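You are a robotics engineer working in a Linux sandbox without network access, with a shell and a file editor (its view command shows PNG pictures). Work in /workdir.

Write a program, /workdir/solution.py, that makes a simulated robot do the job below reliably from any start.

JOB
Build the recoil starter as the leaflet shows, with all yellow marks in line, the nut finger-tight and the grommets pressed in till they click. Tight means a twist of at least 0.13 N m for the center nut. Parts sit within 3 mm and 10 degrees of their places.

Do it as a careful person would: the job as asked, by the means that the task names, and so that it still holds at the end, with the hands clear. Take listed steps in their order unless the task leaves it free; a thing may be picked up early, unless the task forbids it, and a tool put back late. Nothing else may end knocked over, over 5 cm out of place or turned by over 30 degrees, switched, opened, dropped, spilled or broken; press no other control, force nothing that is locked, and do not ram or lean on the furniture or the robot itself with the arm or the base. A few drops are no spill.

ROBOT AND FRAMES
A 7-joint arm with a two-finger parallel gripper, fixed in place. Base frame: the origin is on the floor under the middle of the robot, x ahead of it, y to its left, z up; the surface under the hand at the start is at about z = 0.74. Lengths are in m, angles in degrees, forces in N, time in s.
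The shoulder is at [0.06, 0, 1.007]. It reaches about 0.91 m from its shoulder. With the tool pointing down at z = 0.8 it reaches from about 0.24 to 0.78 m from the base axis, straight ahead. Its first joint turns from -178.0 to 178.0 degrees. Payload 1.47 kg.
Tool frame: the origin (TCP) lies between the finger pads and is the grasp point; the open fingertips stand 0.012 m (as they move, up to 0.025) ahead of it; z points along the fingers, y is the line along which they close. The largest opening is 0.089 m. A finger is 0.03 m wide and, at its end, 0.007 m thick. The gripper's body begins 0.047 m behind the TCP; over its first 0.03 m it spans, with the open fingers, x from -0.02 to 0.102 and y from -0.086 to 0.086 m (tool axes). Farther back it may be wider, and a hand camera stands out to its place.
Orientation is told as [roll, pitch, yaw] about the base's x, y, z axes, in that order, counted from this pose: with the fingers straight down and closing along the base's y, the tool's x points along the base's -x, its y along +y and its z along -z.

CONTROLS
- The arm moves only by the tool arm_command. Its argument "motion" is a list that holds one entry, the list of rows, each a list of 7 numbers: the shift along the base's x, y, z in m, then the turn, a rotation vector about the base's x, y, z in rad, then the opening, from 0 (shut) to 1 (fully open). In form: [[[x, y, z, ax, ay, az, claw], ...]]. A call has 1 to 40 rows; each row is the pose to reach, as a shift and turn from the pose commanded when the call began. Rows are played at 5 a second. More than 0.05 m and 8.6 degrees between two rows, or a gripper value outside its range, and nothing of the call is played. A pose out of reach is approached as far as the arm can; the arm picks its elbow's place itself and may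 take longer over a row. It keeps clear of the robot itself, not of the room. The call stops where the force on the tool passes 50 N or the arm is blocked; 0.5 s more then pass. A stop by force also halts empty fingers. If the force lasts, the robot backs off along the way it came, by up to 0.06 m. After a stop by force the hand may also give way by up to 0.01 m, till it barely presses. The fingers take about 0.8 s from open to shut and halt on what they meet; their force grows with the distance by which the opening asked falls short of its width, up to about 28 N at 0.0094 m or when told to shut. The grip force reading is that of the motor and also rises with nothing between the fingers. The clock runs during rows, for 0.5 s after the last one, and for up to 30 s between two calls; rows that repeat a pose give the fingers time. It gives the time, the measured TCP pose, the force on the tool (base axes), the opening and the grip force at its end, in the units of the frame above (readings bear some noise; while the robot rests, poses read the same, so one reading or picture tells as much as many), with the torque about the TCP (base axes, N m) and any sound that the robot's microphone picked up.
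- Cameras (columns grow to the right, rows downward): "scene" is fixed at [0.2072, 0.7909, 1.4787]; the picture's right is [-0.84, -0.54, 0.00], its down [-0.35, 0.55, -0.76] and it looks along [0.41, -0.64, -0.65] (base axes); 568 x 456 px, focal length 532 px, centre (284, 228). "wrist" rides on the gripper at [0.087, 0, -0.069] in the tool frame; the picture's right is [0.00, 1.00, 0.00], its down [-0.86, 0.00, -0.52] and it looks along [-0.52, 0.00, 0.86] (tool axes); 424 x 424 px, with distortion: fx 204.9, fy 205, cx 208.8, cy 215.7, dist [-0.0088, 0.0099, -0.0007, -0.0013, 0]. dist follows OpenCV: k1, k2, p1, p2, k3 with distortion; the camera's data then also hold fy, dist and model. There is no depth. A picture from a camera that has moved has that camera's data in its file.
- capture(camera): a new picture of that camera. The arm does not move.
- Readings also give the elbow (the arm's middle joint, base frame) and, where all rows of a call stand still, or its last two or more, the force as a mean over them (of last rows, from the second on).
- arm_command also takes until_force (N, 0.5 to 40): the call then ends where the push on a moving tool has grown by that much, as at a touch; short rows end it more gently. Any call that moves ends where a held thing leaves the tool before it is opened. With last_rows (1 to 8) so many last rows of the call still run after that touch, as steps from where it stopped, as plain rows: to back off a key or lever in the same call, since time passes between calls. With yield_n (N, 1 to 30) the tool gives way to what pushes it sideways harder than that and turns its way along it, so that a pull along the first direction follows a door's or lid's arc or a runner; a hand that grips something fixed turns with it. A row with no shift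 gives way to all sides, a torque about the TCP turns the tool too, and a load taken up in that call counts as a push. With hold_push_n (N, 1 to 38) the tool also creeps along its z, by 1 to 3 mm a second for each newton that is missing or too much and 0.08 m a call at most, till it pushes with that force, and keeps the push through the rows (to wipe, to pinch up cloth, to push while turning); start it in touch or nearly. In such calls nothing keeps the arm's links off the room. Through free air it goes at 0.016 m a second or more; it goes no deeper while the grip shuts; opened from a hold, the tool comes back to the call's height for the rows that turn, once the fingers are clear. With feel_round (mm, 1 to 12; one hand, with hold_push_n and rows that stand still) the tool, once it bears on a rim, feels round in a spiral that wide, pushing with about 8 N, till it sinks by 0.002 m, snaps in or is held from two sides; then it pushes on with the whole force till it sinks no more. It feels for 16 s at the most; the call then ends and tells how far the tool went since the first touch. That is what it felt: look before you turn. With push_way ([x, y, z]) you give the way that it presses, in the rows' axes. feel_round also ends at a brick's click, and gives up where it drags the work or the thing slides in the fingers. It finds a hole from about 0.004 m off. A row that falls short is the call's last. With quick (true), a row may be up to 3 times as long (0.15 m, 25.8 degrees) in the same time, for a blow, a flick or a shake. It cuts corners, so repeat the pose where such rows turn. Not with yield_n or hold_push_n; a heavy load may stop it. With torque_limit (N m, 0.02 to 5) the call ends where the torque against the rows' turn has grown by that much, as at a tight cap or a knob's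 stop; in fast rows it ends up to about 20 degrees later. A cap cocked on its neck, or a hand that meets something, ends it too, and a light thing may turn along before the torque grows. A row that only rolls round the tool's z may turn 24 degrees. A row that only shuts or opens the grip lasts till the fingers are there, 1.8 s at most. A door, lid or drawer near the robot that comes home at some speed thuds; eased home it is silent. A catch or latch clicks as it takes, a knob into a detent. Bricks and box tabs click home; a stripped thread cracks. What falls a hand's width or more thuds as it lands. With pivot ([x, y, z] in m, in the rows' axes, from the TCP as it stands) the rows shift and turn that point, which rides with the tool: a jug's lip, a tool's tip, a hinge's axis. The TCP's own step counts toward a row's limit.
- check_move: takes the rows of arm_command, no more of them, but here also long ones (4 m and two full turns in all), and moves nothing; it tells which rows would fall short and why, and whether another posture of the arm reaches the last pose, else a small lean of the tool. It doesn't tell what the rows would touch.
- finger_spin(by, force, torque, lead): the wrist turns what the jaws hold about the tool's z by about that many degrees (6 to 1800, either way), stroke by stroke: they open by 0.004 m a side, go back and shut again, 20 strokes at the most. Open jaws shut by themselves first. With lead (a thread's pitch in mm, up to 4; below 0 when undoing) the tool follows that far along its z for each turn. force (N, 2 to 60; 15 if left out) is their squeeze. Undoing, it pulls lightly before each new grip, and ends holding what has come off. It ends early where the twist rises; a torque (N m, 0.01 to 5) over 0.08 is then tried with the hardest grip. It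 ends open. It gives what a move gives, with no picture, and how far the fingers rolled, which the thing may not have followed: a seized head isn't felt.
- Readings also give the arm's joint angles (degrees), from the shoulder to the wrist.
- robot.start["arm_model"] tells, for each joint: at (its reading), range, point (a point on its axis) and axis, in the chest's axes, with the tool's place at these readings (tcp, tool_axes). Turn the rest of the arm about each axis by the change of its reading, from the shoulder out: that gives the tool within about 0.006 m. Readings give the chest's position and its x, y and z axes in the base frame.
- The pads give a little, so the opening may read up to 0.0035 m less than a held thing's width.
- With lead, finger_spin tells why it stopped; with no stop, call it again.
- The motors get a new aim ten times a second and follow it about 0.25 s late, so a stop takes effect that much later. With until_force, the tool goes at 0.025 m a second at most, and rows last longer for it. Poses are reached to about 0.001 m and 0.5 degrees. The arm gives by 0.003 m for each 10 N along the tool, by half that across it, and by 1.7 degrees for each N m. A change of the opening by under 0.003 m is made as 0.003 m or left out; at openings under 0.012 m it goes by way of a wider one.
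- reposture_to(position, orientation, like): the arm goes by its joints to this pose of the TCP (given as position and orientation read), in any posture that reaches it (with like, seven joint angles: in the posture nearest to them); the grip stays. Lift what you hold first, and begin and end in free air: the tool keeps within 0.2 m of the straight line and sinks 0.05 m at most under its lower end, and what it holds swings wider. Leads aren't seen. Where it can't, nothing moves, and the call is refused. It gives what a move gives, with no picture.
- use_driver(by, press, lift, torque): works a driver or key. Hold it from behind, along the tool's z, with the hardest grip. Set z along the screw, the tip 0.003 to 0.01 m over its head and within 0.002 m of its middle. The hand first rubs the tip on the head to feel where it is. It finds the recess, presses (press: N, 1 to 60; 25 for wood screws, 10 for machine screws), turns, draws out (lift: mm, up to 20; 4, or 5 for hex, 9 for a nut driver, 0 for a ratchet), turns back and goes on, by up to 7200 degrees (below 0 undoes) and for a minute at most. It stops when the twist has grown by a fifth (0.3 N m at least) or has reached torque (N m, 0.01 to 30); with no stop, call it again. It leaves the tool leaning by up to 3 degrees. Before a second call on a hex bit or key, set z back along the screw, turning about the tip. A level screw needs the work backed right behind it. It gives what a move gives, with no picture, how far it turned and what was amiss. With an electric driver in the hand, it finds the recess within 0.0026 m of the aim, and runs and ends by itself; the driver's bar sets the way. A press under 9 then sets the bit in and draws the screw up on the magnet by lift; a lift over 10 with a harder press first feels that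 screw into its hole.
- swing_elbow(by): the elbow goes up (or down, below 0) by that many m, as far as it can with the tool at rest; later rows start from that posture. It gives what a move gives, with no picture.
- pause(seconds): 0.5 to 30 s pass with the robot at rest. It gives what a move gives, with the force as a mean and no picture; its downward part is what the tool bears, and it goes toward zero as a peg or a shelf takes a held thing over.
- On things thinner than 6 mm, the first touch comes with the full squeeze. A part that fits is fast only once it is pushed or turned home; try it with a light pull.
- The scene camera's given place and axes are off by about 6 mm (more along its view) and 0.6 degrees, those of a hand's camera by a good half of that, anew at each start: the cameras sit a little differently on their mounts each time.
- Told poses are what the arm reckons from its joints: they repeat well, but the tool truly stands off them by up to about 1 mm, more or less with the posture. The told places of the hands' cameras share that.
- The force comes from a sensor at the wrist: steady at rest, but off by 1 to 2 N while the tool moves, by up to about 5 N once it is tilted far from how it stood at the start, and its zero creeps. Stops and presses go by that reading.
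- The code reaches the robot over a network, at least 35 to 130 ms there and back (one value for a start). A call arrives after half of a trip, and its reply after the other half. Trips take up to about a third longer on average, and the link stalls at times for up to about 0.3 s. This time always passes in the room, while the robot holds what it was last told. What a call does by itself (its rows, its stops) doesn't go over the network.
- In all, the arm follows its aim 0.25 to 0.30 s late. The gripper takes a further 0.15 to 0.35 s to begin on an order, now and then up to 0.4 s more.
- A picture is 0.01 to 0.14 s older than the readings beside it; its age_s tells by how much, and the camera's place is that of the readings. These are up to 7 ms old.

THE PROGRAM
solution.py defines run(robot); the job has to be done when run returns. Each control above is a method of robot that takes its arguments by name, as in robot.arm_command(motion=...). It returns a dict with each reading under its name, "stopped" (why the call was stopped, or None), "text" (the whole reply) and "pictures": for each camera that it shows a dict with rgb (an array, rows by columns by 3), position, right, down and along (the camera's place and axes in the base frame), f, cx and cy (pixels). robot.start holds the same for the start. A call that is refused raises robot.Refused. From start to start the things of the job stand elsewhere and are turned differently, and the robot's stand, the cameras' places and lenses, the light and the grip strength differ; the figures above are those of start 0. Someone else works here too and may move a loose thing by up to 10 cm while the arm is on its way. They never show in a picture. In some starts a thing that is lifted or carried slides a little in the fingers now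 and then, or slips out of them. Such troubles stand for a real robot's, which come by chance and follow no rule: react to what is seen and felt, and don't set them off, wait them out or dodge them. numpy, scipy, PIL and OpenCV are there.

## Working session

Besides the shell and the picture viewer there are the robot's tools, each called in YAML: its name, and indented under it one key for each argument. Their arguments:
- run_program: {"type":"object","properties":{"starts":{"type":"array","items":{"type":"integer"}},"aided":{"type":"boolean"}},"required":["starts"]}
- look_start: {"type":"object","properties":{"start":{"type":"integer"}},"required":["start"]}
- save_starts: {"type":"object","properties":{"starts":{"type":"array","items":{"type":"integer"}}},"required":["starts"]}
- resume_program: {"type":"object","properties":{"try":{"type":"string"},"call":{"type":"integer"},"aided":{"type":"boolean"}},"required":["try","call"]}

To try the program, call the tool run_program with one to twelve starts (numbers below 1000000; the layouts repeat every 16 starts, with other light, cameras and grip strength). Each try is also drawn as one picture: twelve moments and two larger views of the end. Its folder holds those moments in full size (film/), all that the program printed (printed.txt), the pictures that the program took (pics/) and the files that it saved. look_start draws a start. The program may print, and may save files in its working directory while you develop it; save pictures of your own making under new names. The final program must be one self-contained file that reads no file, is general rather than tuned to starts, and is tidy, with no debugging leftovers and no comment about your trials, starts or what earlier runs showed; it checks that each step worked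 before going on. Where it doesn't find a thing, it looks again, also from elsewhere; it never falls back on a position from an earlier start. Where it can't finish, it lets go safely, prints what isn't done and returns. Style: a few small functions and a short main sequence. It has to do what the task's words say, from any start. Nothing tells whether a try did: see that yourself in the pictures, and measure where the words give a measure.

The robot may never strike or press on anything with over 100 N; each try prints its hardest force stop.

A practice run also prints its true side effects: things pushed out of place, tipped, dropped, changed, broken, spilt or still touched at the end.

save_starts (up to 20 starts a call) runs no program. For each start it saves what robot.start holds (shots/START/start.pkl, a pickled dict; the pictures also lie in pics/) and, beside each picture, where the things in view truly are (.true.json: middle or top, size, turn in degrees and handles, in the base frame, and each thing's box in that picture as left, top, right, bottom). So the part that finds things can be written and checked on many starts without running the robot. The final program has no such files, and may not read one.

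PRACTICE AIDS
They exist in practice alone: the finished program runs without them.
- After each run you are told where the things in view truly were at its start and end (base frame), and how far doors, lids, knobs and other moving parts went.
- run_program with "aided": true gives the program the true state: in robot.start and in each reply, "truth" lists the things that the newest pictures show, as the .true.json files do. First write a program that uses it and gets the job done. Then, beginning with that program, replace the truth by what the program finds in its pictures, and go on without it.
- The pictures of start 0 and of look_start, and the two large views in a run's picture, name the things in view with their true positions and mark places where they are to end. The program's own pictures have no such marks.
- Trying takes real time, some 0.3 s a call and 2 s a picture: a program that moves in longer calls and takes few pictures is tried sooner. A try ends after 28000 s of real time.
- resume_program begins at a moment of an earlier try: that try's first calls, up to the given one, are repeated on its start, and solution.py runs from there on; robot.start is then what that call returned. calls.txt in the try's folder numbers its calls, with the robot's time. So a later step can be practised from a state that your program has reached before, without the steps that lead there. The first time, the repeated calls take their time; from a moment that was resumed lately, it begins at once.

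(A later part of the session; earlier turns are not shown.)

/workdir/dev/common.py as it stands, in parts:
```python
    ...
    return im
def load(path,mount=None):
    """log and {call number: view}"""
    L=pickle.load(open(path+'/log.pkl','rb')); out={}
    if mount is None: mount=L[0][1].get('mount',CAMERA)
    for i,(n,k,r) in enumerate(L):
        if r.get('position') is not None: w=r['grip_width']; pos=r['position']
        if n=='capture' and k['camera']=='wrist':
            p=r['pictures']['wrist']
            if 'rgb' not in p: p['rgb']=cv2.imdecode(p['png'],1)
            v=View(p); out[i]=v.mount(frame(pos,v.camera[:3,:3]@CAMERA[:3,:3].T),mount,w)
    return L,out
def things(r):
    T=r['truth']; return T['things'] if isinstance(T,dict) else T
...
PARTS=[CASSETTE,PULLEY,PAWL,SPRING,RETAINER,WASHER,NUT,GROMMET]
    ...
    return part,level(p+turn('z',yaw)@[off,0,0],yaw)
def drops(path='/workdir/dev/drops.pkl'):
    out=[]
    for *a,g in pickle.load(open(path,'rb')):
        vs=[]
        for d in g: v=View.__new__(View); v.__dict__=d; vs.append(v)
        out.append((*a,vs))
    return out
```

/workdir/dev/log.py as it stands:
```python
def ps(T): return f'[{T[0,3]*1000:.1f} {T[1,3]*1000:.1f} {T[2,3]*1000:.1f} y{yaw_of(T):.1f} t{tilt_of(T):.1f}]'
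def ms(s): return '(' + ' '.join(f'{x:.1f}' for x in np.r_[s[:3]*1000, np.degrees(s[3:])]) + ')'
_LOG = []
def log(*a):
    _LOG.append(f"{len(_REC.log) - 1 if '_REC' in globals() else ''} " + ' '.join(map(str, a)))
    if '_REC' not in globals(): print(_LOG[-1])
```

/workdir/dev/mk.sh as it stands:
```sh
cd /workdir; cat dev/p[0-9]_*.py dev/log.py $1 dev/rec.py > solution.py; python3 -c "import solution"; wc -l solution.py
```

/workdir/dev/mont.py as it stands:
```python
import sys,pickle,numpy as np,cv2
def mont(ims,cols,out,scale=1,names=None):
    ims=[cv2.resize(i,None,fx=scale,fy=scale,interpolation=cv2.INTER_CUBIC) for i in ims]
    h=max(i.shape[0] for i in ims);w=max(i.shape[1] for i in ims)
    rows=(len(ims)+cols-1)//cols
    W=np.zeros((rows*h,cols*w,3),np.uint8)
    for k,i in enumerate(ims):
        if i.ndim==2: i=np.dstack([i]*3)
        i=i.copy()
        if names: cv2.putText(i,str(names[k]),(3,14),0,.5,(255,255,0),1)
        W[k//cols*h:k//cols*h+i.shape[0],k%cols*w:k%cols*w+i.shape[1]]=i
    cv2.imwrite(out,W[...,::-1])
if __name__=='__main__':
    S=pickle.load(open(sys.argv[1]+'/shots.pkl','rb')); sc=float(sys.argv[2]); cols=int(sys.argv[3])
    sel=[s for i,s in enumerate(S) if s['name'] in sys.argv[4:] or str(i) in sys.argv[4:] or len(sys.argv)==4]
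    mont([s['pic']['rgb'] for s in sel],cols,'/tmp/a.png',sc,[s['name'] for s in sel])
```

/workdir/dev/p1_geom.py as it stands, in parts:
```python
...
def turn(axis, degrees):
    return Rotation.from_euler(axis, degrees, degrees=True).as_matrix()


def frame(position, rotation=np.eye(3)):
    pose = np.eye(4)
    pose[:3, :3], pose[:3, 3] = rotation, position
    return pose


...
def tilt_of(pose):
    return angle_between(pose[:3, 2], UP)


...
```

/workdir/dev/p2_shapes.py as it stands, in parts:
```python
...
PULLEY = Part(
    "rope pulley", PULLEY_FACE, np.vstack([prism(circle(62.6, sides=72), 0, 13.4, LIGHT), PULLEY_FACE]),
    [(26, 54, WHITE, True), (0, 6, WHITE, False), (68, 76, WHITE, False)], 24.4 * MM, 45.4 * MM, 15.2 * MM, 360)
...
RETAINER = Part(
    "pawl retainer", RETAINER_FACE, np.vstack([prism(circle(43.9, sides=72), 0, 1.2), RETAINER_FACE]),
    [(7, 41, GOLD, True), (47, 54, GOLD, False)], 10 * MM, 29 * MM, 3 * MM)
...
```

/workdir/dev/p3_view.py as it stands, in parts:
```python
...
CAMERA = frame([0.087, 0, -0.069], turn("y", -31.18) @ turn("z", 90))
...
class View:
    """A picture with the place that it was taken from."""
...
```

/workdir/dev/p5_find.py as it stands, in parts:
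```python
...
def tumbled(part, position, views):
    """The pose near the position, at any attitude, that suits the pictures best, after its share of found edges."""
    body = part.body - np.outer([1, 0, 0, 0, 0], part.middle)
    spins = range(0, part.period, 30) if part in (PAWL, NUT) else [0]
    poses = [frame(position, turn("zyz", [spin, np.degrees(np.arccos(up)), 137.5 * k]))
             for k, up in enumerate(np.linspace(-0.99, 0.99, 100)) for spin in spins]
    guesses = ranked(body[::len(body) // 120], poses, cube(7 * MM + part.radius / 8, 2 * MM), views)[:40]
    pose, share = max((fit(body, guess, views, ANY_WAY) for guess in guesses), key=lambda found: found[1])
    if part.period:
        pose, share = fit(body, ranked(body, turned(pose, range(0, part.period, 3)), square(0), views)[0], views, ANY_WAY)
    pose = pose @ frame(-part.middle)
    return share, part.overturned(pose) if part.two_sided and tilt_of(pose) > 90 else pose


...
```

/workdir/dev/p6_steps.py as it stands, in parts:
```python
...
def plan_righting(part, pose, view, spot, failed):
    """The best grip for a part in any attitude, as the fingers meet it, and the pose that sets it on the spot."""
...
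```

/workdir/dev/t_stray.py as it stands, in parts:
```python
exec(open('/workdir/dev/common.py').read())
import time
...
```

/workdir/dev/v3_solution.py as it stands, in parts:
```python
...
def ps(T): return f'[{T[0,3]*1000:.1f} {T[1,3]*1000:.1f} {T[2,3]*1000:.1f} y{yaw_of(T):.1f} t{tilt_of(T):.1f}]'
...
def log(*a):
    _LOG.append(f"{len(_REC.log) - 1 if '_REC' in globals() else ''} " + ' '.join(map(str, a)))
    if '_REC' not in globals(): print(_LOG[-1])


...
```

```bash
cd /workdir && rm dev/drops.pkl && python3 - <<'E'
p='dev/common.py'; s=open(p).read()
a=s.index('def load('); b=s.index('def things')
s=s[:a]+'''class Lazy(dict):
    def __getitem__(s,i):
        p,pos,mount,w=dict.__getitem__(s,i); v=View({**p,'rgb':cv2.imdecode(p['png'],1)})
        return v.mount(frame(pos,v.camera[:3,:3]@CAMERA[:3,:3].T),mount,w)
def load(path,mount=None):
    """log and {call number: view}"""
    L=pickle.load(open(path+'/log.pkl','rb')); out=Lazy()
    if mount is None: mount=L[0][1].get('mount',CAMERA)
    for i,(n,k,r) in enumerate(L):
        if r.get('position') is not None: w=r['grip_width']; pos=r['position']
        if n=='capture' and k['camera']=='wrist': out[i]=(r['pictures']['wrist'],pos,mount,w)
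    return L,out
'''+s[b:s.index('def drops')]
open(p,'w').write(s)
E
cat > dev/t_right.py <<'E'
exec(open('/workdir/dev/common.py').read())
import time,re
for r,c in [x.split('@') for x in sys.argv[1:]]:
    L,V=load('runs/011_start'+r); N=open(f'runs/011_start{r}/notes.txt').read(); c=int(c)
    m=re.search(rf'\n{c} DROP (\w+ \w+) .*?-> (\[.*\]) tilt (\S+).*((\n\d+ PIC)*)',N); part=[q for q in PARTS if q.name==m[1]][0]
    vs=[V[int(k)] for k in re.findall(r'\d+',m[4])]; t=time.time()
    share,pose=tumbled(part,np.array(eval(m[2]))+[.003,-.003,.002],vs); t1=time.time()
    lump,grip,tool=plan_righting(part,pose,vs[0],np.array([.5,-.22,.74]),[])
    print(r,part.name[-6:],m[3],ps(pose),round(share,2),'grip',ps(grip),round(lump.width*1000,1),'tool',ps(tool),'->',round(tilt_of(tool@np.linalg.inv(grip)@pose)),f'{t1-t:.0f}+{time.time()-t1:.0f}s',flush=True)
E
export OMP_NUM_THREADS=1; timeout 400 python3 dev/t_right.py 81@80 82@126 83@108 88@40 85@59 87@79 > /tmp/o1 2>&1 & timeout 400 python3 dev/t_right.py 82@450 87@406 82@400 85@198 86@325 88@84 84@181 > /tmp/o2 2>&1; wait; cat /tmp/o1 /tmp/o2
```

```text
81 r pawl 180 [617.2 221.0 787.7 y-101.3 t177.9] 0.72 grip [628.8 211.2 803.2 y10.0 t180.0] 37.6 tool [484.8 -213.8 767.9 y-26.6 t105.0] -> 103 36+1s
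82 r pawl 180 [694.2 64.2 750.7 y84.7 t178.6] 0.64 grip [702.6 75.8 766.2 y0.0 t180.0] 37.4 tool [484.4 -211.7 761.9 y-26.6 t105.0] -> 106 30+1s
83 r pawl 90 [615.5 37.4 746.1 y29.1 t86.5] 0.66 grip [616.3 58.9 766.9 y120.0 t180.0] 37.2 tool [484.9 -212.8 764.5 y-26.6 t105.0] -> 12 29+1s
88 ssette 169 [785.5 115.9 754.2 y88.3 t169.2] 0.55 grip [796.6 124.3 763.8 y20.0 t170.0] 65.1 tool [491.3 -215.7 786.2 y-26.6 t105.0] -> 105 1+0s
85 pulley 18 [660.6 267.3 784.4 y-169.2 t18.3] 0.91 grip [658.9 262.2 827.6 y80.0 t160.0] 45.4 tool [507.8 -223.5 784.7 y-26.6 t178.2] -> 2 7+0s
87 pulley 23 [665.2 327.6 764.9 y-179.2 t23.3] 0.89 grip [662.8 334.6 807.4 y-50.0 t160.0] 45.1 tool [509.4 -223.2 788.7 y-26.6 t177.5] -> 6 6+1s
82 rommet 90 [700.7 55.2 749.9 y-56.1 t91.0] 0.5 grip [709.8 65.3 768.2 y30.0 t180.0] 20.0 tool [485.6 -211.3 761.0 y-26.6 t105.0] -> 24 2+1s
87 rommet 180 [570.7 73.3 758.1 y13.9 t177.8] 0.78 grip [567.3 83.8 766.3 y105.0 t180.0] 19.1 tool [487.6 -213.6 766.0 y-26.6 t105.0] -> 105 2+1s
82 er nut 90 [611.9 316.7 748.6 y-79.8 t87.5] 0.72 grip [629.1 313.6 767.0 y-20.0 t180.0] 20.7 tool [487.1 -213.4 766.1 y-26.6 t105.0] -> 32 5+1s
85 spring 90 [451.4 253.6 750.5 y-28.8 t89.9] 0.9 grip [460.4 267.0 768.7 y55.0 t180.0] 22.1 tool [486.9 -213.4 762.6 y-26.6 t105.0] -> 15 2+1s
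86 tainer 9 [743.6 89.6 747.8 y-177.8 t171.2] 0.95 grip [743.1 91.0 762.4 y105.0 t180.0] 29.0 tool [483.5 -211.6 789.0 y-26.6 t105.0] -> 96 7+1s
88 r pawl 180 [603.0 18.9 749.4 y-76.5 t179.8] 0.71 grip [617.3 14.8 765.0 y35.0 t180.0] 37.5 tool [484.6 -213.7 768.0 y-26.6 t105.0] -> 105 34+1s
84 r pawl 87 [649.5 160.8 774.4 y44.9 t82.9] 0.56 grip [646.5 182.7 795.5 y125.0 t180.0] 37.6 tool [485.0 -212.5 766.0 y-26.6 t105.0] -> 12 31+0s
```

```bash
cd /workdir && python3 - <<'E'
p='dev/p5_find.py'; s=open(p).read()
s=s.replace('''    poses = [frame(position, turn("zyz", [spin, np.degrees(np.arccos(up)), 137.5 * k]))
             for k, up in enumerate(np.linspace(-0.99, 0.99, 100)) for spin in spins]
''','''    tilts = np.degrees(np.arccos(np.linspace(0.99, 0.6 if part in (PULLEY, RETAINER) else -0.99, 100)))
    poses = [frame(position, turn("zyz", [spin, tilt, 137.5 * k])) for k, tilt in enumerate(tilts) for spin in spins]
''')
open(p,'w').write(s)
E
sh dev/mk.sh dev/drop.py
cat > dev/rep.py <<'E'
import sys,glob,re
for r in sorted(glob.glob('/workdir/runs/'+sys.argv[1])):
    B=open(r+'/notes.txt').read().split('\n'); out=[]; show=False
    for l in B:
        if re.search(sys.argv[2] if len(sys.argv)>2 else r'!!|TRUE|stray|right|changes|CRASH|Error|line \d',l): out.append(re.sub(r'(\d{3})\.\d',r'\1',l).replace('0.7','.7').replace('  ',' ')[:170])
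    print('#',r[-11:]); print('\n'.join(out))
E
```

```text
1274 solution.py
```

run_program:
  starts: [90,91,92,93,94,95]
  aided: true

```text
start 90: the program ran to its end; ended at 1600 s after 512 calls; force stops 0; side effects: none; picture: runs/017_start90/film.png
truly, at the start (base frame, m): spring cassette middle [0.72, 0.022, 0.75], turned -87.0 degrees; rope pulley middle [0.787, 0.414, 0.752], turned -113.0 degrees; starter pawl middle [0.618, 0.06, 0.745], turned -93.0 degrees; starter pawl middle [0.621, -0.007, 0.745], turned -110.0 degrees; starter pawl middle [0.608, -0.14, 0.745], turned -92.0 degrees; friction spring middle [0.555, 0.5, 0.752], turned -90.0 degrees; pawl retainer middle [0.74, -0.092, 0.745], turned -93.0 degrees; copper washer middle [0.557, 0.445, 0.757], turned -90.0 degrees; center nut middle [0.552, 0.404, 0.754], turned -95.0 degrees; mounting grommet middle [0.535, 0.005, 0.755], turned -90.0 degrees; mounting grommet middle [0.535, -0.045, 0.755], turned -90.0 degrees; mounting grommet middle [0.535, -0.095, 0.755], turned -90.0 degrees
truly, at the end (base frame, m): rope pulley middle [0.641, 0.2, 0.775], turned -82.0 degrees; starter pawl middle [0.671, 0.174, 0.783], turned -49.0 degrees; starter pawl middle [0.599, 0.184, 0.782], turned -171.0 degrees; starter pawl middle [0.608, -0.14, 0.745], turned -92.0 degrees; friction spring middle [0.555, 0.5, 0.752], turned -90.0 degrees; pawl retainer middle [0.74, -0.092, 0.745], turned -93.0 degrees; copper washer middle [0.557, 0.445, 0.757], turned -90.0 degrees; center nut middle [0.552, 0.404, 0.754], turned -95.0 degrees; mounting grommet middle [0.535, 0.005, 0.755], turned -90.0 degrees; mounting grommet middle [0.535, -0.045, 0.755], turned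 -90.0 degrees; mounting grommet middle [0.535, -0.095, 0.755], turned -90.0 degrees; leaflet middle [0.913, 0.094, 0.873], turned -87.0 degrees
rope pulley: the arm hook
starter pawl: the arm hook
starter pawl: something is in the way of the fingers at the starter pawl
starter pawl: the starter pawl was missed
starter pawl: something is in the way of the fingers at the starter pawl
starter pawl: something is in the way of the fingers at the starter pawl
starter pawl: something is in the way of the fingers at the starter pawl
starter pawl: something is in the way of the fingers at the starter pawl
starter pawl: something is in the way of the fingers at the starter pawl
Not done: the starter pawl could not be fitted.

start 91: the program ran to its end; ended at 754 s after 365 calls; force stops 0; side effects: none; picture: runs/017_start91/film.png
truly, at the start (base frame, m): spring cassette middle [0.714, 0.031, 0.75], turned -89.0 degrees; rope pulley middle [0.679, 0.415, 0.752], turned -97.0 degrees; starter pawl middle [0.59, 0.05, 0.745], turned -107.0 degrees; starter pawl middle [0.618, -0.021, 0.745], turned -70.0 degrees; starter pawl middle [0.603, -0.098, 0.745], turned -63.0 degrees; friction spring middle [0.555, 0.5, 0.752], turned -90.0 degrees; pawl retainer middle [0.718, -0.075, 0.745], turned -75.0 degrees; copper washer middle [0.555, 0.445, 0.757], turned -90.0 degrees; center nut middle [0.555, 0.39, 0.754], turned -90.0 degrees; mounting grommet middle [0.535, 0.005, 0.755], turned -90.0 degrees; mounting grommet middle [0.535, -0.045, 0.755], turned -90.0 degrees; mounting grommet middle [0.535, -0.095, 0.755], turned -90.0 degrees
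truly, at the end (base frame, m): spring cassette middle [0.793, 0.105, 0.75], turned 18.0 degrees; rope pulley middle [0.679, 0.415, 0.752], turned -97.0 degrees; starter pawl middle [0.59, 0.05, 0.745], turned -107.0 degrees; starter pawl middle [0.618, -0.021, 0.745], turned -70.0 degrees; starter pawl middle [0.603, -0.098, 0.745], turned -63.0 degrees; pawl retainer middle [0.718, -0.075, 0.745], turned -75.0 degrees; copper washer middle [0.555, 0.445, 0.757], turned -90.0 degrees; center nut middle [0.555, 0.39, 0.754], turned -90.0 degrees; mounting grommet middle [0.535, 0.005, 0.755], turned -90.0 degrees; mounting grommet middle [0.535, -0.045, 0.755], turned -90.0 degrees; mounting grommet middle [0.535, -0.095, 0.755], turned -90.0 degrees; leaflet middle [0.923, 0.108, 0.873], turned -82.0 degrees
spring cassette: the arm hook
spring cassette: the spring cassette can't be gripped as it lies
spring cassette: the spring cassette can't be gripped as it lies
spring cassette: something is in the way of the fingers at the spring cassette
spring cassette: something is in the way of the fingers at the spring cassette
spring cassette: something is in the way of the fingers at the spring cassette
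spring cassette: something is in the way of the fingers at the spring cassette
spring cassette: something is in the way of the fingers at the spring cassette
Not done: the spring cassette could not be fitted.

start 92: the program ran to its end; ended at 1578 s after 511 calls; force stops 0; side effects: none; picture: runs/017_start92/film.png
truly, at the start (base frame, m): spring cassette middle [0.738, -0.004, 0.75], turned -107.0 degrees; rope pulley middle [0.768, 0.408, 0.752], turned -78.0 degrees; starter pawl middle [0.658, 0.024, 0.745], turned -111.0 degrees; starter pawl middle [0.643, -0.03, 0.745], turned -94.0 degrees; starter pawl middle [0.647, -0.141, 0.745], turned -75.0 degrees; friction spring middle [0.555, 0.5, 0.752], turned -90.0 degrees; pawl retainer middle [0.734, -0.13, 0.745], turned -101.0 degrees; copper washer middle [0.555, 0.445, 0.757], turned -90.0 degrees; center nut middle [0.556, 0.406, 0.754], turned -86.0 degrees; mounting grommet middle [0.535, 0.005, 0.755], turned -90.0 degrees; mounting grommet middle [0.535, -0.045, 0.755], turned -90.0 degrees; mounting grommet middle [0.535, -0.095, 0.755], turned -90.0 degrees
truly, at the end (base frame, m): rope pulley middle [0.641, 0.2, 0.775], turned -89.0 degrees; starter pawl middle [0.651, 0.153, 0.783], turned -82.0 degrees; starter pawl middle [0.597, 0.188, 0.782], turned 180.0 degrees; starter pawl middle [0.647, -0.141, 0.745], turned -75.0 degrees; friction spring middle [0.555, 0.5, 0.752], turned -90.0 degrees; pawl retainer middle [0.734, -0.13, 0.745], turned -101.0 degrees; copper washer middle [0.555, 0.445, 0.757], turned -90.0 degrees; center nut middle [0.556, 0.406, 0.754], turned -86.0 degrees; mounting grommet middle [0.535, 0.005, 0.755], turned -90.0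 degrees; mounting grommet middle [0.535, -0.045, 0.755], turned -90.0 degrees; mounting grommet middle [0.535, -0.095, 0.755], turned -90.0 degrees; leaflet middle [0.938, 0.082, 0.873], turned -79.0 degrees
spring cassette: the arm hook
starter pawl: the arm hook
starter pawl: something is in the way of the fingers at the starter pawl
starter pawl: something is in the way of the fingers at the starter pawl
starter pawl: something is in the way of the fingers at the starter pawl
starter pawl: something is in the way of the fingers at the starter pawl
starter pawl: something is in the way of the fingers at the starter pawl
starter pawl: something is in the way of the fingers at the starter pawl
starter pawl: something is in the way of the fingers at the starter pawl
Not done: the starter pawl could not be fitted.

start 93: the program ran to its end; ended at 2126 s after 867 calls; force stops 0; side effects: none; picture: runs/017_start93/film.png
truly, at the start (base frame, m): spring cassette middle [0.717, 0.013, 0.75], turned -57.0 degrees; rope pulley middle [0.702, 0.439, 0.752], turned -73.0 degrees; starter pawl middle [0.594, 0.061, 0.745], turned -89.0 degrees; starter pawl middle [0.631, -0.029, 0.745], turned -117.0 degrees; starter pawl middle [0.595, -0.142, 0.745], turned -74.0 degrees; friction spring middle [0.555, 0.5, 0.752], turned -90.0 degrees; pawl retainer middle [0.725, -0.098, 0.745], turned -78.0 degrees; copper washer middle [0.559, 0.443, 0.757], turned -94.0 degrees; center nut middle [0.555, 0.39, 0.754], turned -90.0 degrees; mounting grommet middle [0.535, 0.005, 0.755], turned -90.0 degrees; mounting grommet middle [0.535, -0.045, 0.755], turned -90.0 degrees; mounting grommet middle [0.535, -0.095, 0.755], turned -90.0 degrees
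truly, at the end (base frame, m): rope pulley middle [0.64, 0.2, 0.775], turned -89.0 degrees; starter pawl middle [0.672, 0.168, 0.782], turned -59.0 degrees; starter pawl middle [0.596, 0.188, 0.782], turned 179.0 degrees; starter pawl middle [0.652, 0.244, 0.782], turned 61.0 degrees; pawl retainer middle [0.641, 0.2, 0.795], turned 30.0 degrees; copper washer middle [0.641, 0.2, 0.801], turned -93.0 degrees; center nut middle [0.64, 0.2, 0.808], turned -88.0 degrees; mounting grommet middle [0.594, 0.28, 0.777], turned 124.0 degrees; mounting grommet middle [0.594, 0.12, 0.777], turned -68.0 degrees; mounting grommet middle [0.732, 0.2, 0.777], turned -60.0 degrees; leaflet middle [0.909, 0.101, 0.873], turned -88.0 degrees
spring cassette: the arm hook
spring cassette: something is in the way of the fingers at the spring cassette
spring cassette: something is in the way of the fingers at the spring cassette
starter pawl: the starter pawl is not where it was seen
starter pawl: the arm hook
starter pawl: something is in the way of the fingers at the starter pawl
friction spring: the arm hook
mounting grommet: the arm hook
mounting grommet: the arm stopped in row 17: the arm was blocked (forearm on something outside); the commanded pose is now the measured one
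The recoil starter is built.

start 94: the program ran to its end; ended at 1490 s after 722 calls; force stops 0; side effects: none; picture: runs/017_start94/film.png
truly, at the start (base frame, m): spring cassette middle [0.721, 0.026, 0.75], turned -82.0 degrees; rope pulley middle [0.707, 0.409, 0.752], turned -64.0 degrees; starter pawl middle [0.611, -0.008, 0.745], turned -70.0 degrees; starter pawl middle [0.563, 0.064, 0.745], turned -105.0 degrees; starter pawl middle [0.595, -0.116, 0.745], turned -108.0 degrees; friction spring middle [0.555, 0.5, 0.752], turned -90.0 degrees; pawl retainer middle [0.727, -0.091, 0.745], turned -127.0 degrees; copper washer middle [0.553, 0.447, 0.757], turned -97.0 degrees; center nut middle [0.555, 0.39, 0.754], turned -90.0 degrees; mounting grommet middle [0.535, 0.005, 0.755], turned -90.0 degrees; mounting grommet middle [0.535, -0.045, 0.755], turned -90.0 degrees; mounting grommet middle [0.535, -0.095, 0.755], turned -90.0 degrees
truly, at the end (base frame, m): rope pulley middle [0.64, 0.2, 0.775], turned -90.0 degrees; starter pawl middle [0.597, 0.189, 0.782], turned -180.0 degrees; starter pawl middle [0.653, 0.243, 0.782], turned 62.0 degrees; starter pawl middle [0.672, 0.168, 0.782], turned -61.0 degrees; pawl retainer middle [0.64, 0.2, 0.795], turned -80.0 degrees; copper washer middle [0.64, 0.2, 0.801], turned -72.0 degrees; center nut middle [0.64, 0.2, 0.808], turned -87.0 degrees; mounting grommet middle [0.624, 0.079, 0.749], turned 171.0 degrees; mounting grommet middle [0.535, -0.045, 0.755], turned -90.0 degrees; mounting grommet middle [0.594, 0.12, 0.777], turned -64.0 degrees; leaflet middle [0.952, 0.274, 0.873], turned -83.0 degrees
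rope pulley: the arm hook
starter pawl: the arm hook
pawl retainer: the arm hook
mounting grommet: the arm hook
mounting grommet: something is in the way of the fingers at the mounting grommet
mounting grommet: something is in the way of the fingers at the mounting grommet
mounting grommet: something is in the way of the fingers at the mounting grommet
mounting grommet: something is in the way of the fingers at the mounting grommet
mounting grommet: something is in the way of the fingers at the mounting grommet
mounting grommet: something is in the way of the fingers at the mounting grommet
mounting grommet: something is in the way of the fingers at the mounting grommet
Not done: the mounting grommet could not be fitted.

start 95: the program ran to its end; ended at 1450 s after 610 calls; force stops 0; side effects: rs pulley on the floor; picture: runs/017_start95/film.png
truly, at the start (base frame, m): spring cassette middle [0.712, 0.003, 0.75], turned -79.0 degrees; rope pulley middle [0.698, 0.415, 0.752], turned -112.0 degrees; starter pawl middle [0.524, 0.068, 0.745], turned -96.0 degrees; starter pawl middle [0.639, 0.031, 0.745], turned -110.0 degrees; starter pawl middle [0.655, -0.055, 0.745], turned -85.0 degrees; friction spring middle [0.555, 0.5, 0.752], turned -90.0 degrees; pawl retainer middle [0.717, -0.14, 0.745], turned -87.0 degrees; copper washer middle [0.558, 0.458, 0.753], turned -94.0 degrees; center nut middle [0.555, 0.39, 0.754], turned -90.0 degrees; mounting grommet middle [0.535, 0.005, 0.755], turned -90.0 degrees; mounting grommet middle [0.535, -0.045, 0.755], turned -90.0 degrees; mounting grommet middle [0.535, -0.095, 0.755], turned -90.0 degrees
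truly, at the end (base frame, m): spring cassette middle [0.635, 0.2, 0.761], turned -89.0 degrees; starter pawl middle [0.524, 0.068, 0.745], turned -96.0 degrees; starter pawl middle [0.639, 0.031, 0.745], turned -110.0 degrees; starter pawl middle [0.655, -0.055, 0.745], turned -85.0 degrees; friction spring middle [0.555, 0.5, 0.752], turned -90.0 degrees; pawl retainer middle [0.717, -0.14, 0.745], turned -87.0 degrees; copper washer middle [0.558, 0.458, 0.753], turned -94.0 degrees; center nut middle [0.555, 0.39, 0.754], turned -90.0 degrees; mounting grommet middle [0.535, 0.005, 0.755], turned -90.0 degrees; mounting grommet middle [0.535, -0.045, 0.755], turned -90.0 degrees; mounting grommet middle [0.535, -0.095, 0.755], turned -90.0 degrees
rope pulley: the arm hook
rope pulley: no loose rope pulley was found
rope pulley: no loose rope pulley was found
rope pulley: no loose rope pulley was found
rope pulley: no loose rope pulley was found
rope pulley: no loose rope pulley was found
rope pulley: no loose rope pulley was found
rope pulley: no loose rope pulley was found
Not done: the rope pulley could not be fitted.
```

```bash
cd /workdir; ls; ls dev; wc -l dev/p[0-9]_*.py; cat dev/p1_*.py dev/p2_*.py
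```

```text
dev
pics
runs
shots
solution.py
start0
base.py
common.py
drop.py
log.py
mk.sh
mont.py
p1_geom.py
p2_shapes.py
p3_view.py
p4_hand.py
p5_find.py
p6_steps.py
rec.py
rep.py
t_right.py
t_stray.py
t_survey.py
truth.py
v1.py
v3
v3_solution.py
vis0.py
   84 dev/p1_geom.py
  152 dev/p2_shapes.py
  198 dev/p3_view.py
  130 dev/p4_hand.py
  246 dev/p5_find.py
  392 dev/p6_steps.py
 1202 total
"""Build the recoil starter, guided by the wrist camera and the force sensor."""
from dataclasses import dataclass, replace

import cv2
import numpy as np
from scipy.optimize import least_squares
from scipy.spatial.transform import Rotation

MM = 0.001
UP = np.array([0.0, 0.0, 1.0])


class Trouble(Exception):
    """A step that could not be done."""


# ---------------------------------------------------------------- frames

def turn(axis, degrees):
    return Rotation.from_euler(axis, degrees, degrees=True).as_matrix()


def frame(position, rotation=np.eye(3)):
    pose = np.eye(4)
    pose[:3, :3], pose[:3, 3] = rotation, position
    return pose


def level(position, yaw=0.0):
    return frame(position, turn("z", yaw))


def raised(pose, height):
    return frame(height * UP) @ pose


def nudged(pose, step):
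    """The pose shifted by step[:3] and turned about its own origin by step[3:]."""
    return frame(pose[:3, 3] + step[:3], Rotation.from_rotvec(step[3:]).as_matrix() @ pose[:3, :3])


def step_between(a, b):
    return np.r_[b[:3, 3] - a[:3, 3], Rotation.from_matrix(b[:3, :3] @ a[:3, :3].T).as_rotvec()]


def apply(pose, points):
    return points @ pose[:3, :3].T + pose[:3, 3]


def yaw_of(pose):
    return np.degrees(np.arctan2(pose[1, 0], pose[0, 0]))


def tilt_of(pose):
    return angle_between(pose[:3, 2], UP)


def wrap(degrees):
    return (degrees + 180) % 360 - 180


def turned(pose, yaws):
    return [pose @ level([0, 0, 0], yaw) for yaw in yaws]


def square(radius, pitch=MM):
    """Level shifts that fill a square."""
    steps = np.arange(-round(radius / pitch), round(radius / pitch) + 1) * pitch
    return np.stack(np.meshgrid(steps, steps, 0), axis=-1).reshape(-1, 3)


def cube(radius, pitch):
    return np.concatenate([square(radius, pitch) + z * UP for z in np.arange(-radius, radius + pitch / 2, pitch)])


def angle_between(a, b):
    return np.degrees(np.arctan2(np.linalg.norm(np.cross(a, b)), a @ b))


def gap(a, b):
    """Level distance between two poses."""
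    return np.linalg.norm(a[:2, 3] - b[:2, 3])


# ---------------------------------------------------------------- shapes of the parts
# A shape is a table of edge points. Each row has five vectors: the point, the edge's direction, the normal
# of the face on its left, that of a face which has to be turned away for the edge to show, and the tone by
# which the first face differs from what lies beside it. Sizes are given in mm, from the foot of a part's
# bore, with x toward its mark.

ALWAYS, FAR, NEAR = range(3)    # where an edge shows from above
ANY, LIGHT, DARK = (0, 0, 0), (0.6, 0.6, 0.6), (-0.6, -0.6, -0.6)
YELLOW, BLUE, SLOT = (0.4, 0.4, -0.8), (-0.7, 0, 0.7), (-1, 0, 0)


def edge(points, normals, z, tone, side):
    points, normals = np.c_[points, np.full(len(points), z)] * MM, np.c_[normals, np.zeros(len(points))]
    faces = {ALWAYS: (UP, 0), FAR: (UP, normals), NEAR: (normals, -UP)}[side]
    return np.stack(np.broadcast_arrays(points, np.cross(UP, normals), *faces, tone), axis=1)


def ring(radius, z, tone=ANY, side=ALWAYS, at=(0, 0), arc=(0, 360)):
    count = int(np.clip(radius * 4, 20, 90) * (arc[1] - arc[0]) / 360)
    angles = np.radians(np.linspace(*arc, count, endpoint=False))
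    normals = np.c_[np.cos(angles), np.sin(angles)]
    return edge(at + radius * normals, normals, z, tone, side)


def path(corners, z, tone=ANY, side=ALWAYS, pitch=1.2):
    """Straight edges that run counterclockwise round the inside."""
    pieces = []
    for a, b in zip(np.array(corners[:-1], float), np.array(corners[1:], float)):
        length = np.linalg.norm(b - a)
        count = max(1, int((length - 1.5) / pitch))
        along = (b - a) / length
        points = (a + b) / 2 + np.outer(np.arange(count) - (count - 1) / 2, along) * pitch
        pieces.append(edge(points, np.tile([along[1], -along[0]], (count, 1)), z, tone, side))
    return np.vstack(pieces)


def circle(radius, arc=(0, 360), sides=24):
    return [(radius * np.cos(a), radius * np.sin(a)) for a in np.radians(np.linspace(*arc, sides + 1))]


def prism(corners, low, high, tone=ANY):
    """The outline, from any side, of an upright prism with these corners, the last of which is the first again."""
    runs = np.diff(np.c_[corners, np.zeros(len(corners))], axis=0)
    walls = np.cross(runs / np.linalg.norm(runs, axis=1, keepdims=True), UP)
    uprights = [[np.r_[corner, z] * MM, UP, left, right, tone] for z in np.arange(low + 1, high, 1.5)
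                for corner, left, right in zip(corners, np.roll(walls, 1, axis=0), walls)]
    edges = np.vstack([path(corners, high, tone, FAR), path(corners, low, tone, NEAR), uprights])
    return np.vstack([edges, edges[:, [0, 1, 3, 2, 4]] * np.c_[[1, -1, 1, 1, 1]]])


def rotated(shape, rotation):
    return np.hstack([shape[:, :4] @ rotation.T, shape[:, 4:]])


def spun(shape, angles):
    return np.vstack([rotated(shape, turn("z", angle)) for angle in angles])


def underside(shape):
    return rotated(shape, turn("x", 180))


FLOOR, RIM, STUD_TOP = 11 * MM, 24.8 * MM, 62 * MM
EAR_RADIUS, PIN_RADIUS = 92.4 * MM, 44 * MM
EAR_ANGLES, PIN_ANGLES = (60, 180, 300), (0, 120, 240)
SLOTS = spun(path([(47.3, -1.1), (68.2, -1.1), (68.2, 1.1), (47.3, 1.1), (47.3, -1.1)], 0, SLOT, pitch=6),
             range(6, 360, 12))
EAR_HOLES = spun(ring(5.1, 24.8, at=(92.4, 0)), EAR_ANGLES)
TOOTH = [(23.3, -4.6), (29.4, -7.8), (28.2, -0.3), (23.1, 4.6)]
TAB = [(29, -5), (37.5, -5), (37.5, 5), (29, 5)]
HEXAGON = circle(9.8, sides=6)


# Colours are ranges of brightness, redness and blueness, as logarithms relative to the table top.
RED, AZURE = [(-2, 0.65, -0.45), (1, 3, 0.3)], [(-1.2, -2, 0.3), (1, -0.15, 2)]
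GOLD, COPPER = [(-1.6, 0, -2.5), (0.7, 0.42, -0.58)], [(-1.3, 0.4, -1.2), (0.7, 0.85, -0.36)]
BLACK, CHARCOAL = [(-4, -0.3, -0.7), (-0.5, 0.45, 0.3)], [(-4, -0.2, -0.2), (-0.4, 0.15, 0.2)]
WHITE, STEEL = [(0.22, -0.15, -0.2), (2, 0.1, 0.1)], [(-0.1, -0.2, -0.16), (2, 0.12, 0.15)]
SHADE = [(-4, -3, -3), (-0.55, 3, 3)]


@dataclass(eq=False)
class Part:
    name: str
    shape: np.ndarray       # its edges when it stands upright
    body: np.ndarray        # its edges from any side
    looks: list             # rings seen from above: inner and outer radius, colour, whether it has that colour
    height: float           # of its top face
    width: float = 0        # where it is held
    tips: float = 0         # height of the fingertips over its foot when it is held
    period: float = 0       # turn after which it looks the same; 0 for round parts
    two_sided: bool = False

    @property
    def middle(self):
        return (self.body[:, 0].min(axis=0) + self.body[:, 0].max(axis=0)) / 2

    @property
    def radius(self):
        return np.ptp(self.body[:, 0], axis=0).max() / 2

    def overturned(self, pose):
        return pose @ frame(2 * self.middle[2] * UP, turn("x", 180))


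CASSETTE_FACE = np.vstack([ring(25.4, 12.3, DARK), ring(10.5, 12.3, LIGHT), ring(8.4, 12.3)])
PULLEY_FACE = np.vstack([
    ring(62.6, 13.4, LIGHT), ring(22.7, 24.3), ring(8.4, 24.4, DARK), ring(3.6, 24.4, DARK, at=(15.7, 0)),
    path([(53, -5.4), (61.8, 0), (53, 5.4), (53, -5.4)], 13.4, YELLOW, pitch=0.8)])
RETAINER_FACE = np.vstack([ring(43.9, 1.2), ring(14.5, 9.8), ring(4.3, 9.8, DARK)])

HOUSING = Part(
    "housing", np.vstack([SLOTS, EAR_HOLES, ring(75, 24.8, side=NEAR)]), None,
    [(12, 74, RED, True), (104, 120, RED, False)], 12 * MM)
CASSETTE = Part(
    "spring cassette", np.vstack([ring(28, 11.7, side=FAR), CASSETTE_FACE, path(TAB, 8, YELLOW, pitch=0.6)]),
    np.vstack([prism(circle(28, sides=48), 0, 12), prism(TAB + TAB[:1], 2, 8, YELLOW), CASSETTE_FACE,
               underside(ring(8.4, 0))]),
    [(0, 23, CHARCOAL, True), (32, 40, CHARCOAL, False)], 12.3 * MM, 56 * MM, 2.5 * MM, 360)
PULLEY = Part(
    "rope pulley", PULLEY_FACE, np.vstack([prism(circle(62.6, sides=72), 0, 13.4, LIGHT), PULLEY_FACE]),
    [(26, 54, WHITE, True), (0, 6, WHITE, False), (68, 76, WHITE, False)], 24.4 * MM, 45.4 * MM, 15.2 * MM, 360)
PAWL = Part(
    "starter pawl", np.vstack([
        path([(5.7, -4.6), TOOTH[0]], 10.1, BLUE), path(TOOTH, 10.1, BLUE, FAR), path(TOOTH, 0, BLUE, NEAR),
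        path([TOOTH[-1], (5.7, 4.6)], 10.1, BLUE), ring(7.3, 10.1, BLUE, FAR, arc=(48, 320)),
        ring(7.3, 0, BLUE, NEAR, arc=(48, 320)), ring(3.15, 10.1, DARK)]),
    np.vstack([prism(TOOTH + circle(7.3, (39, 321), 16) + TOOTH[:1], 0, 10.1, BLUE), ring(3.15, 10.1, DARK),
               underside(ring(3.15, 0, DARK))]),
    [(4, 6.5, AZURE, True), (0, 2, SHADE, True)], 10.1 * MM, 14.6 * MM, 4.5 * MM, 360)
SPRING = Part(
    "friction spring", np.vstack([ring(10.9, 8, DARK, FAR), ring(10.9, 0.8, DARK, NEAR)]),
    prism(circle(10.9), 0.5, 8.5, DARK),
    [(7.5, 10, BLACK, True), (0, 5.5, BLACK, False), (2.6, 4, WHITE, False), (13, 17, BLACK, False)],
    9 * MM, 22 * MM, 1.5 * MM, two_sided=True)
RETAINER = Part(
    "pawl retainer", RETAINER_FACE, np.vstack([prism(circle(43.9, sides=72), 0, 1.2), RETAINER_FACE]),
    [(7, 41, GOLD, True), (47, 54, GOLD, False)], 10 * MM, 29 * MM, 3 * MM)
WASHER = Part(
    "copper washer", np.vstack([ring(11, 2), ring(4.3, 2)]), np.vstack([prism(circle(11), 0, 2), ring(4.3, 2)]),
    [(5, 8.5, COPPER, True), (13, 17, COPPER, False)], 2 * MM, 22 * MM, -3.5 * MM, two_sided=True)
NUT = Part(
    "center nut", np.vstack([path(HEXAGON, 11.5), ring(4.3, 11.5, DARK)]),
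    np.vstack([prism(HEXAGON, 0, 11.5), ring(4.3, 11.5, DARK), underside(ring(4.3, 0, DARK))]),
    [(5.3, 7.5, STEEL, True), (0, 2.7, SHADE, True), (11.5, 15, WHITE, False)],
    12 * MM, 17 * MM, 3 * MM, 60, two_sided=True)
GROMMET = Part(
    "mounting grommet", np.vstack([
        ring(9.45, 16.7, DARK, FAR), ring(9.45, 8.2, DARK, NEAR), ring(4.3, 18.4, LIGHT), ring(2.55, 18.4, DARK)]),
    np.vstack([prism(circle(9.45), 7.5, 17, DARK), prism(circle(4.8), 0, 7, DARK), ring(4.3, 18.4, LIGHT)]),
    [(5.5, 8, BLACK, True), (2.6, 4, STEEL, True), (12, 16, BLACK, False)], 18.4 * MM, 19 * MM, 10 * MM)
```

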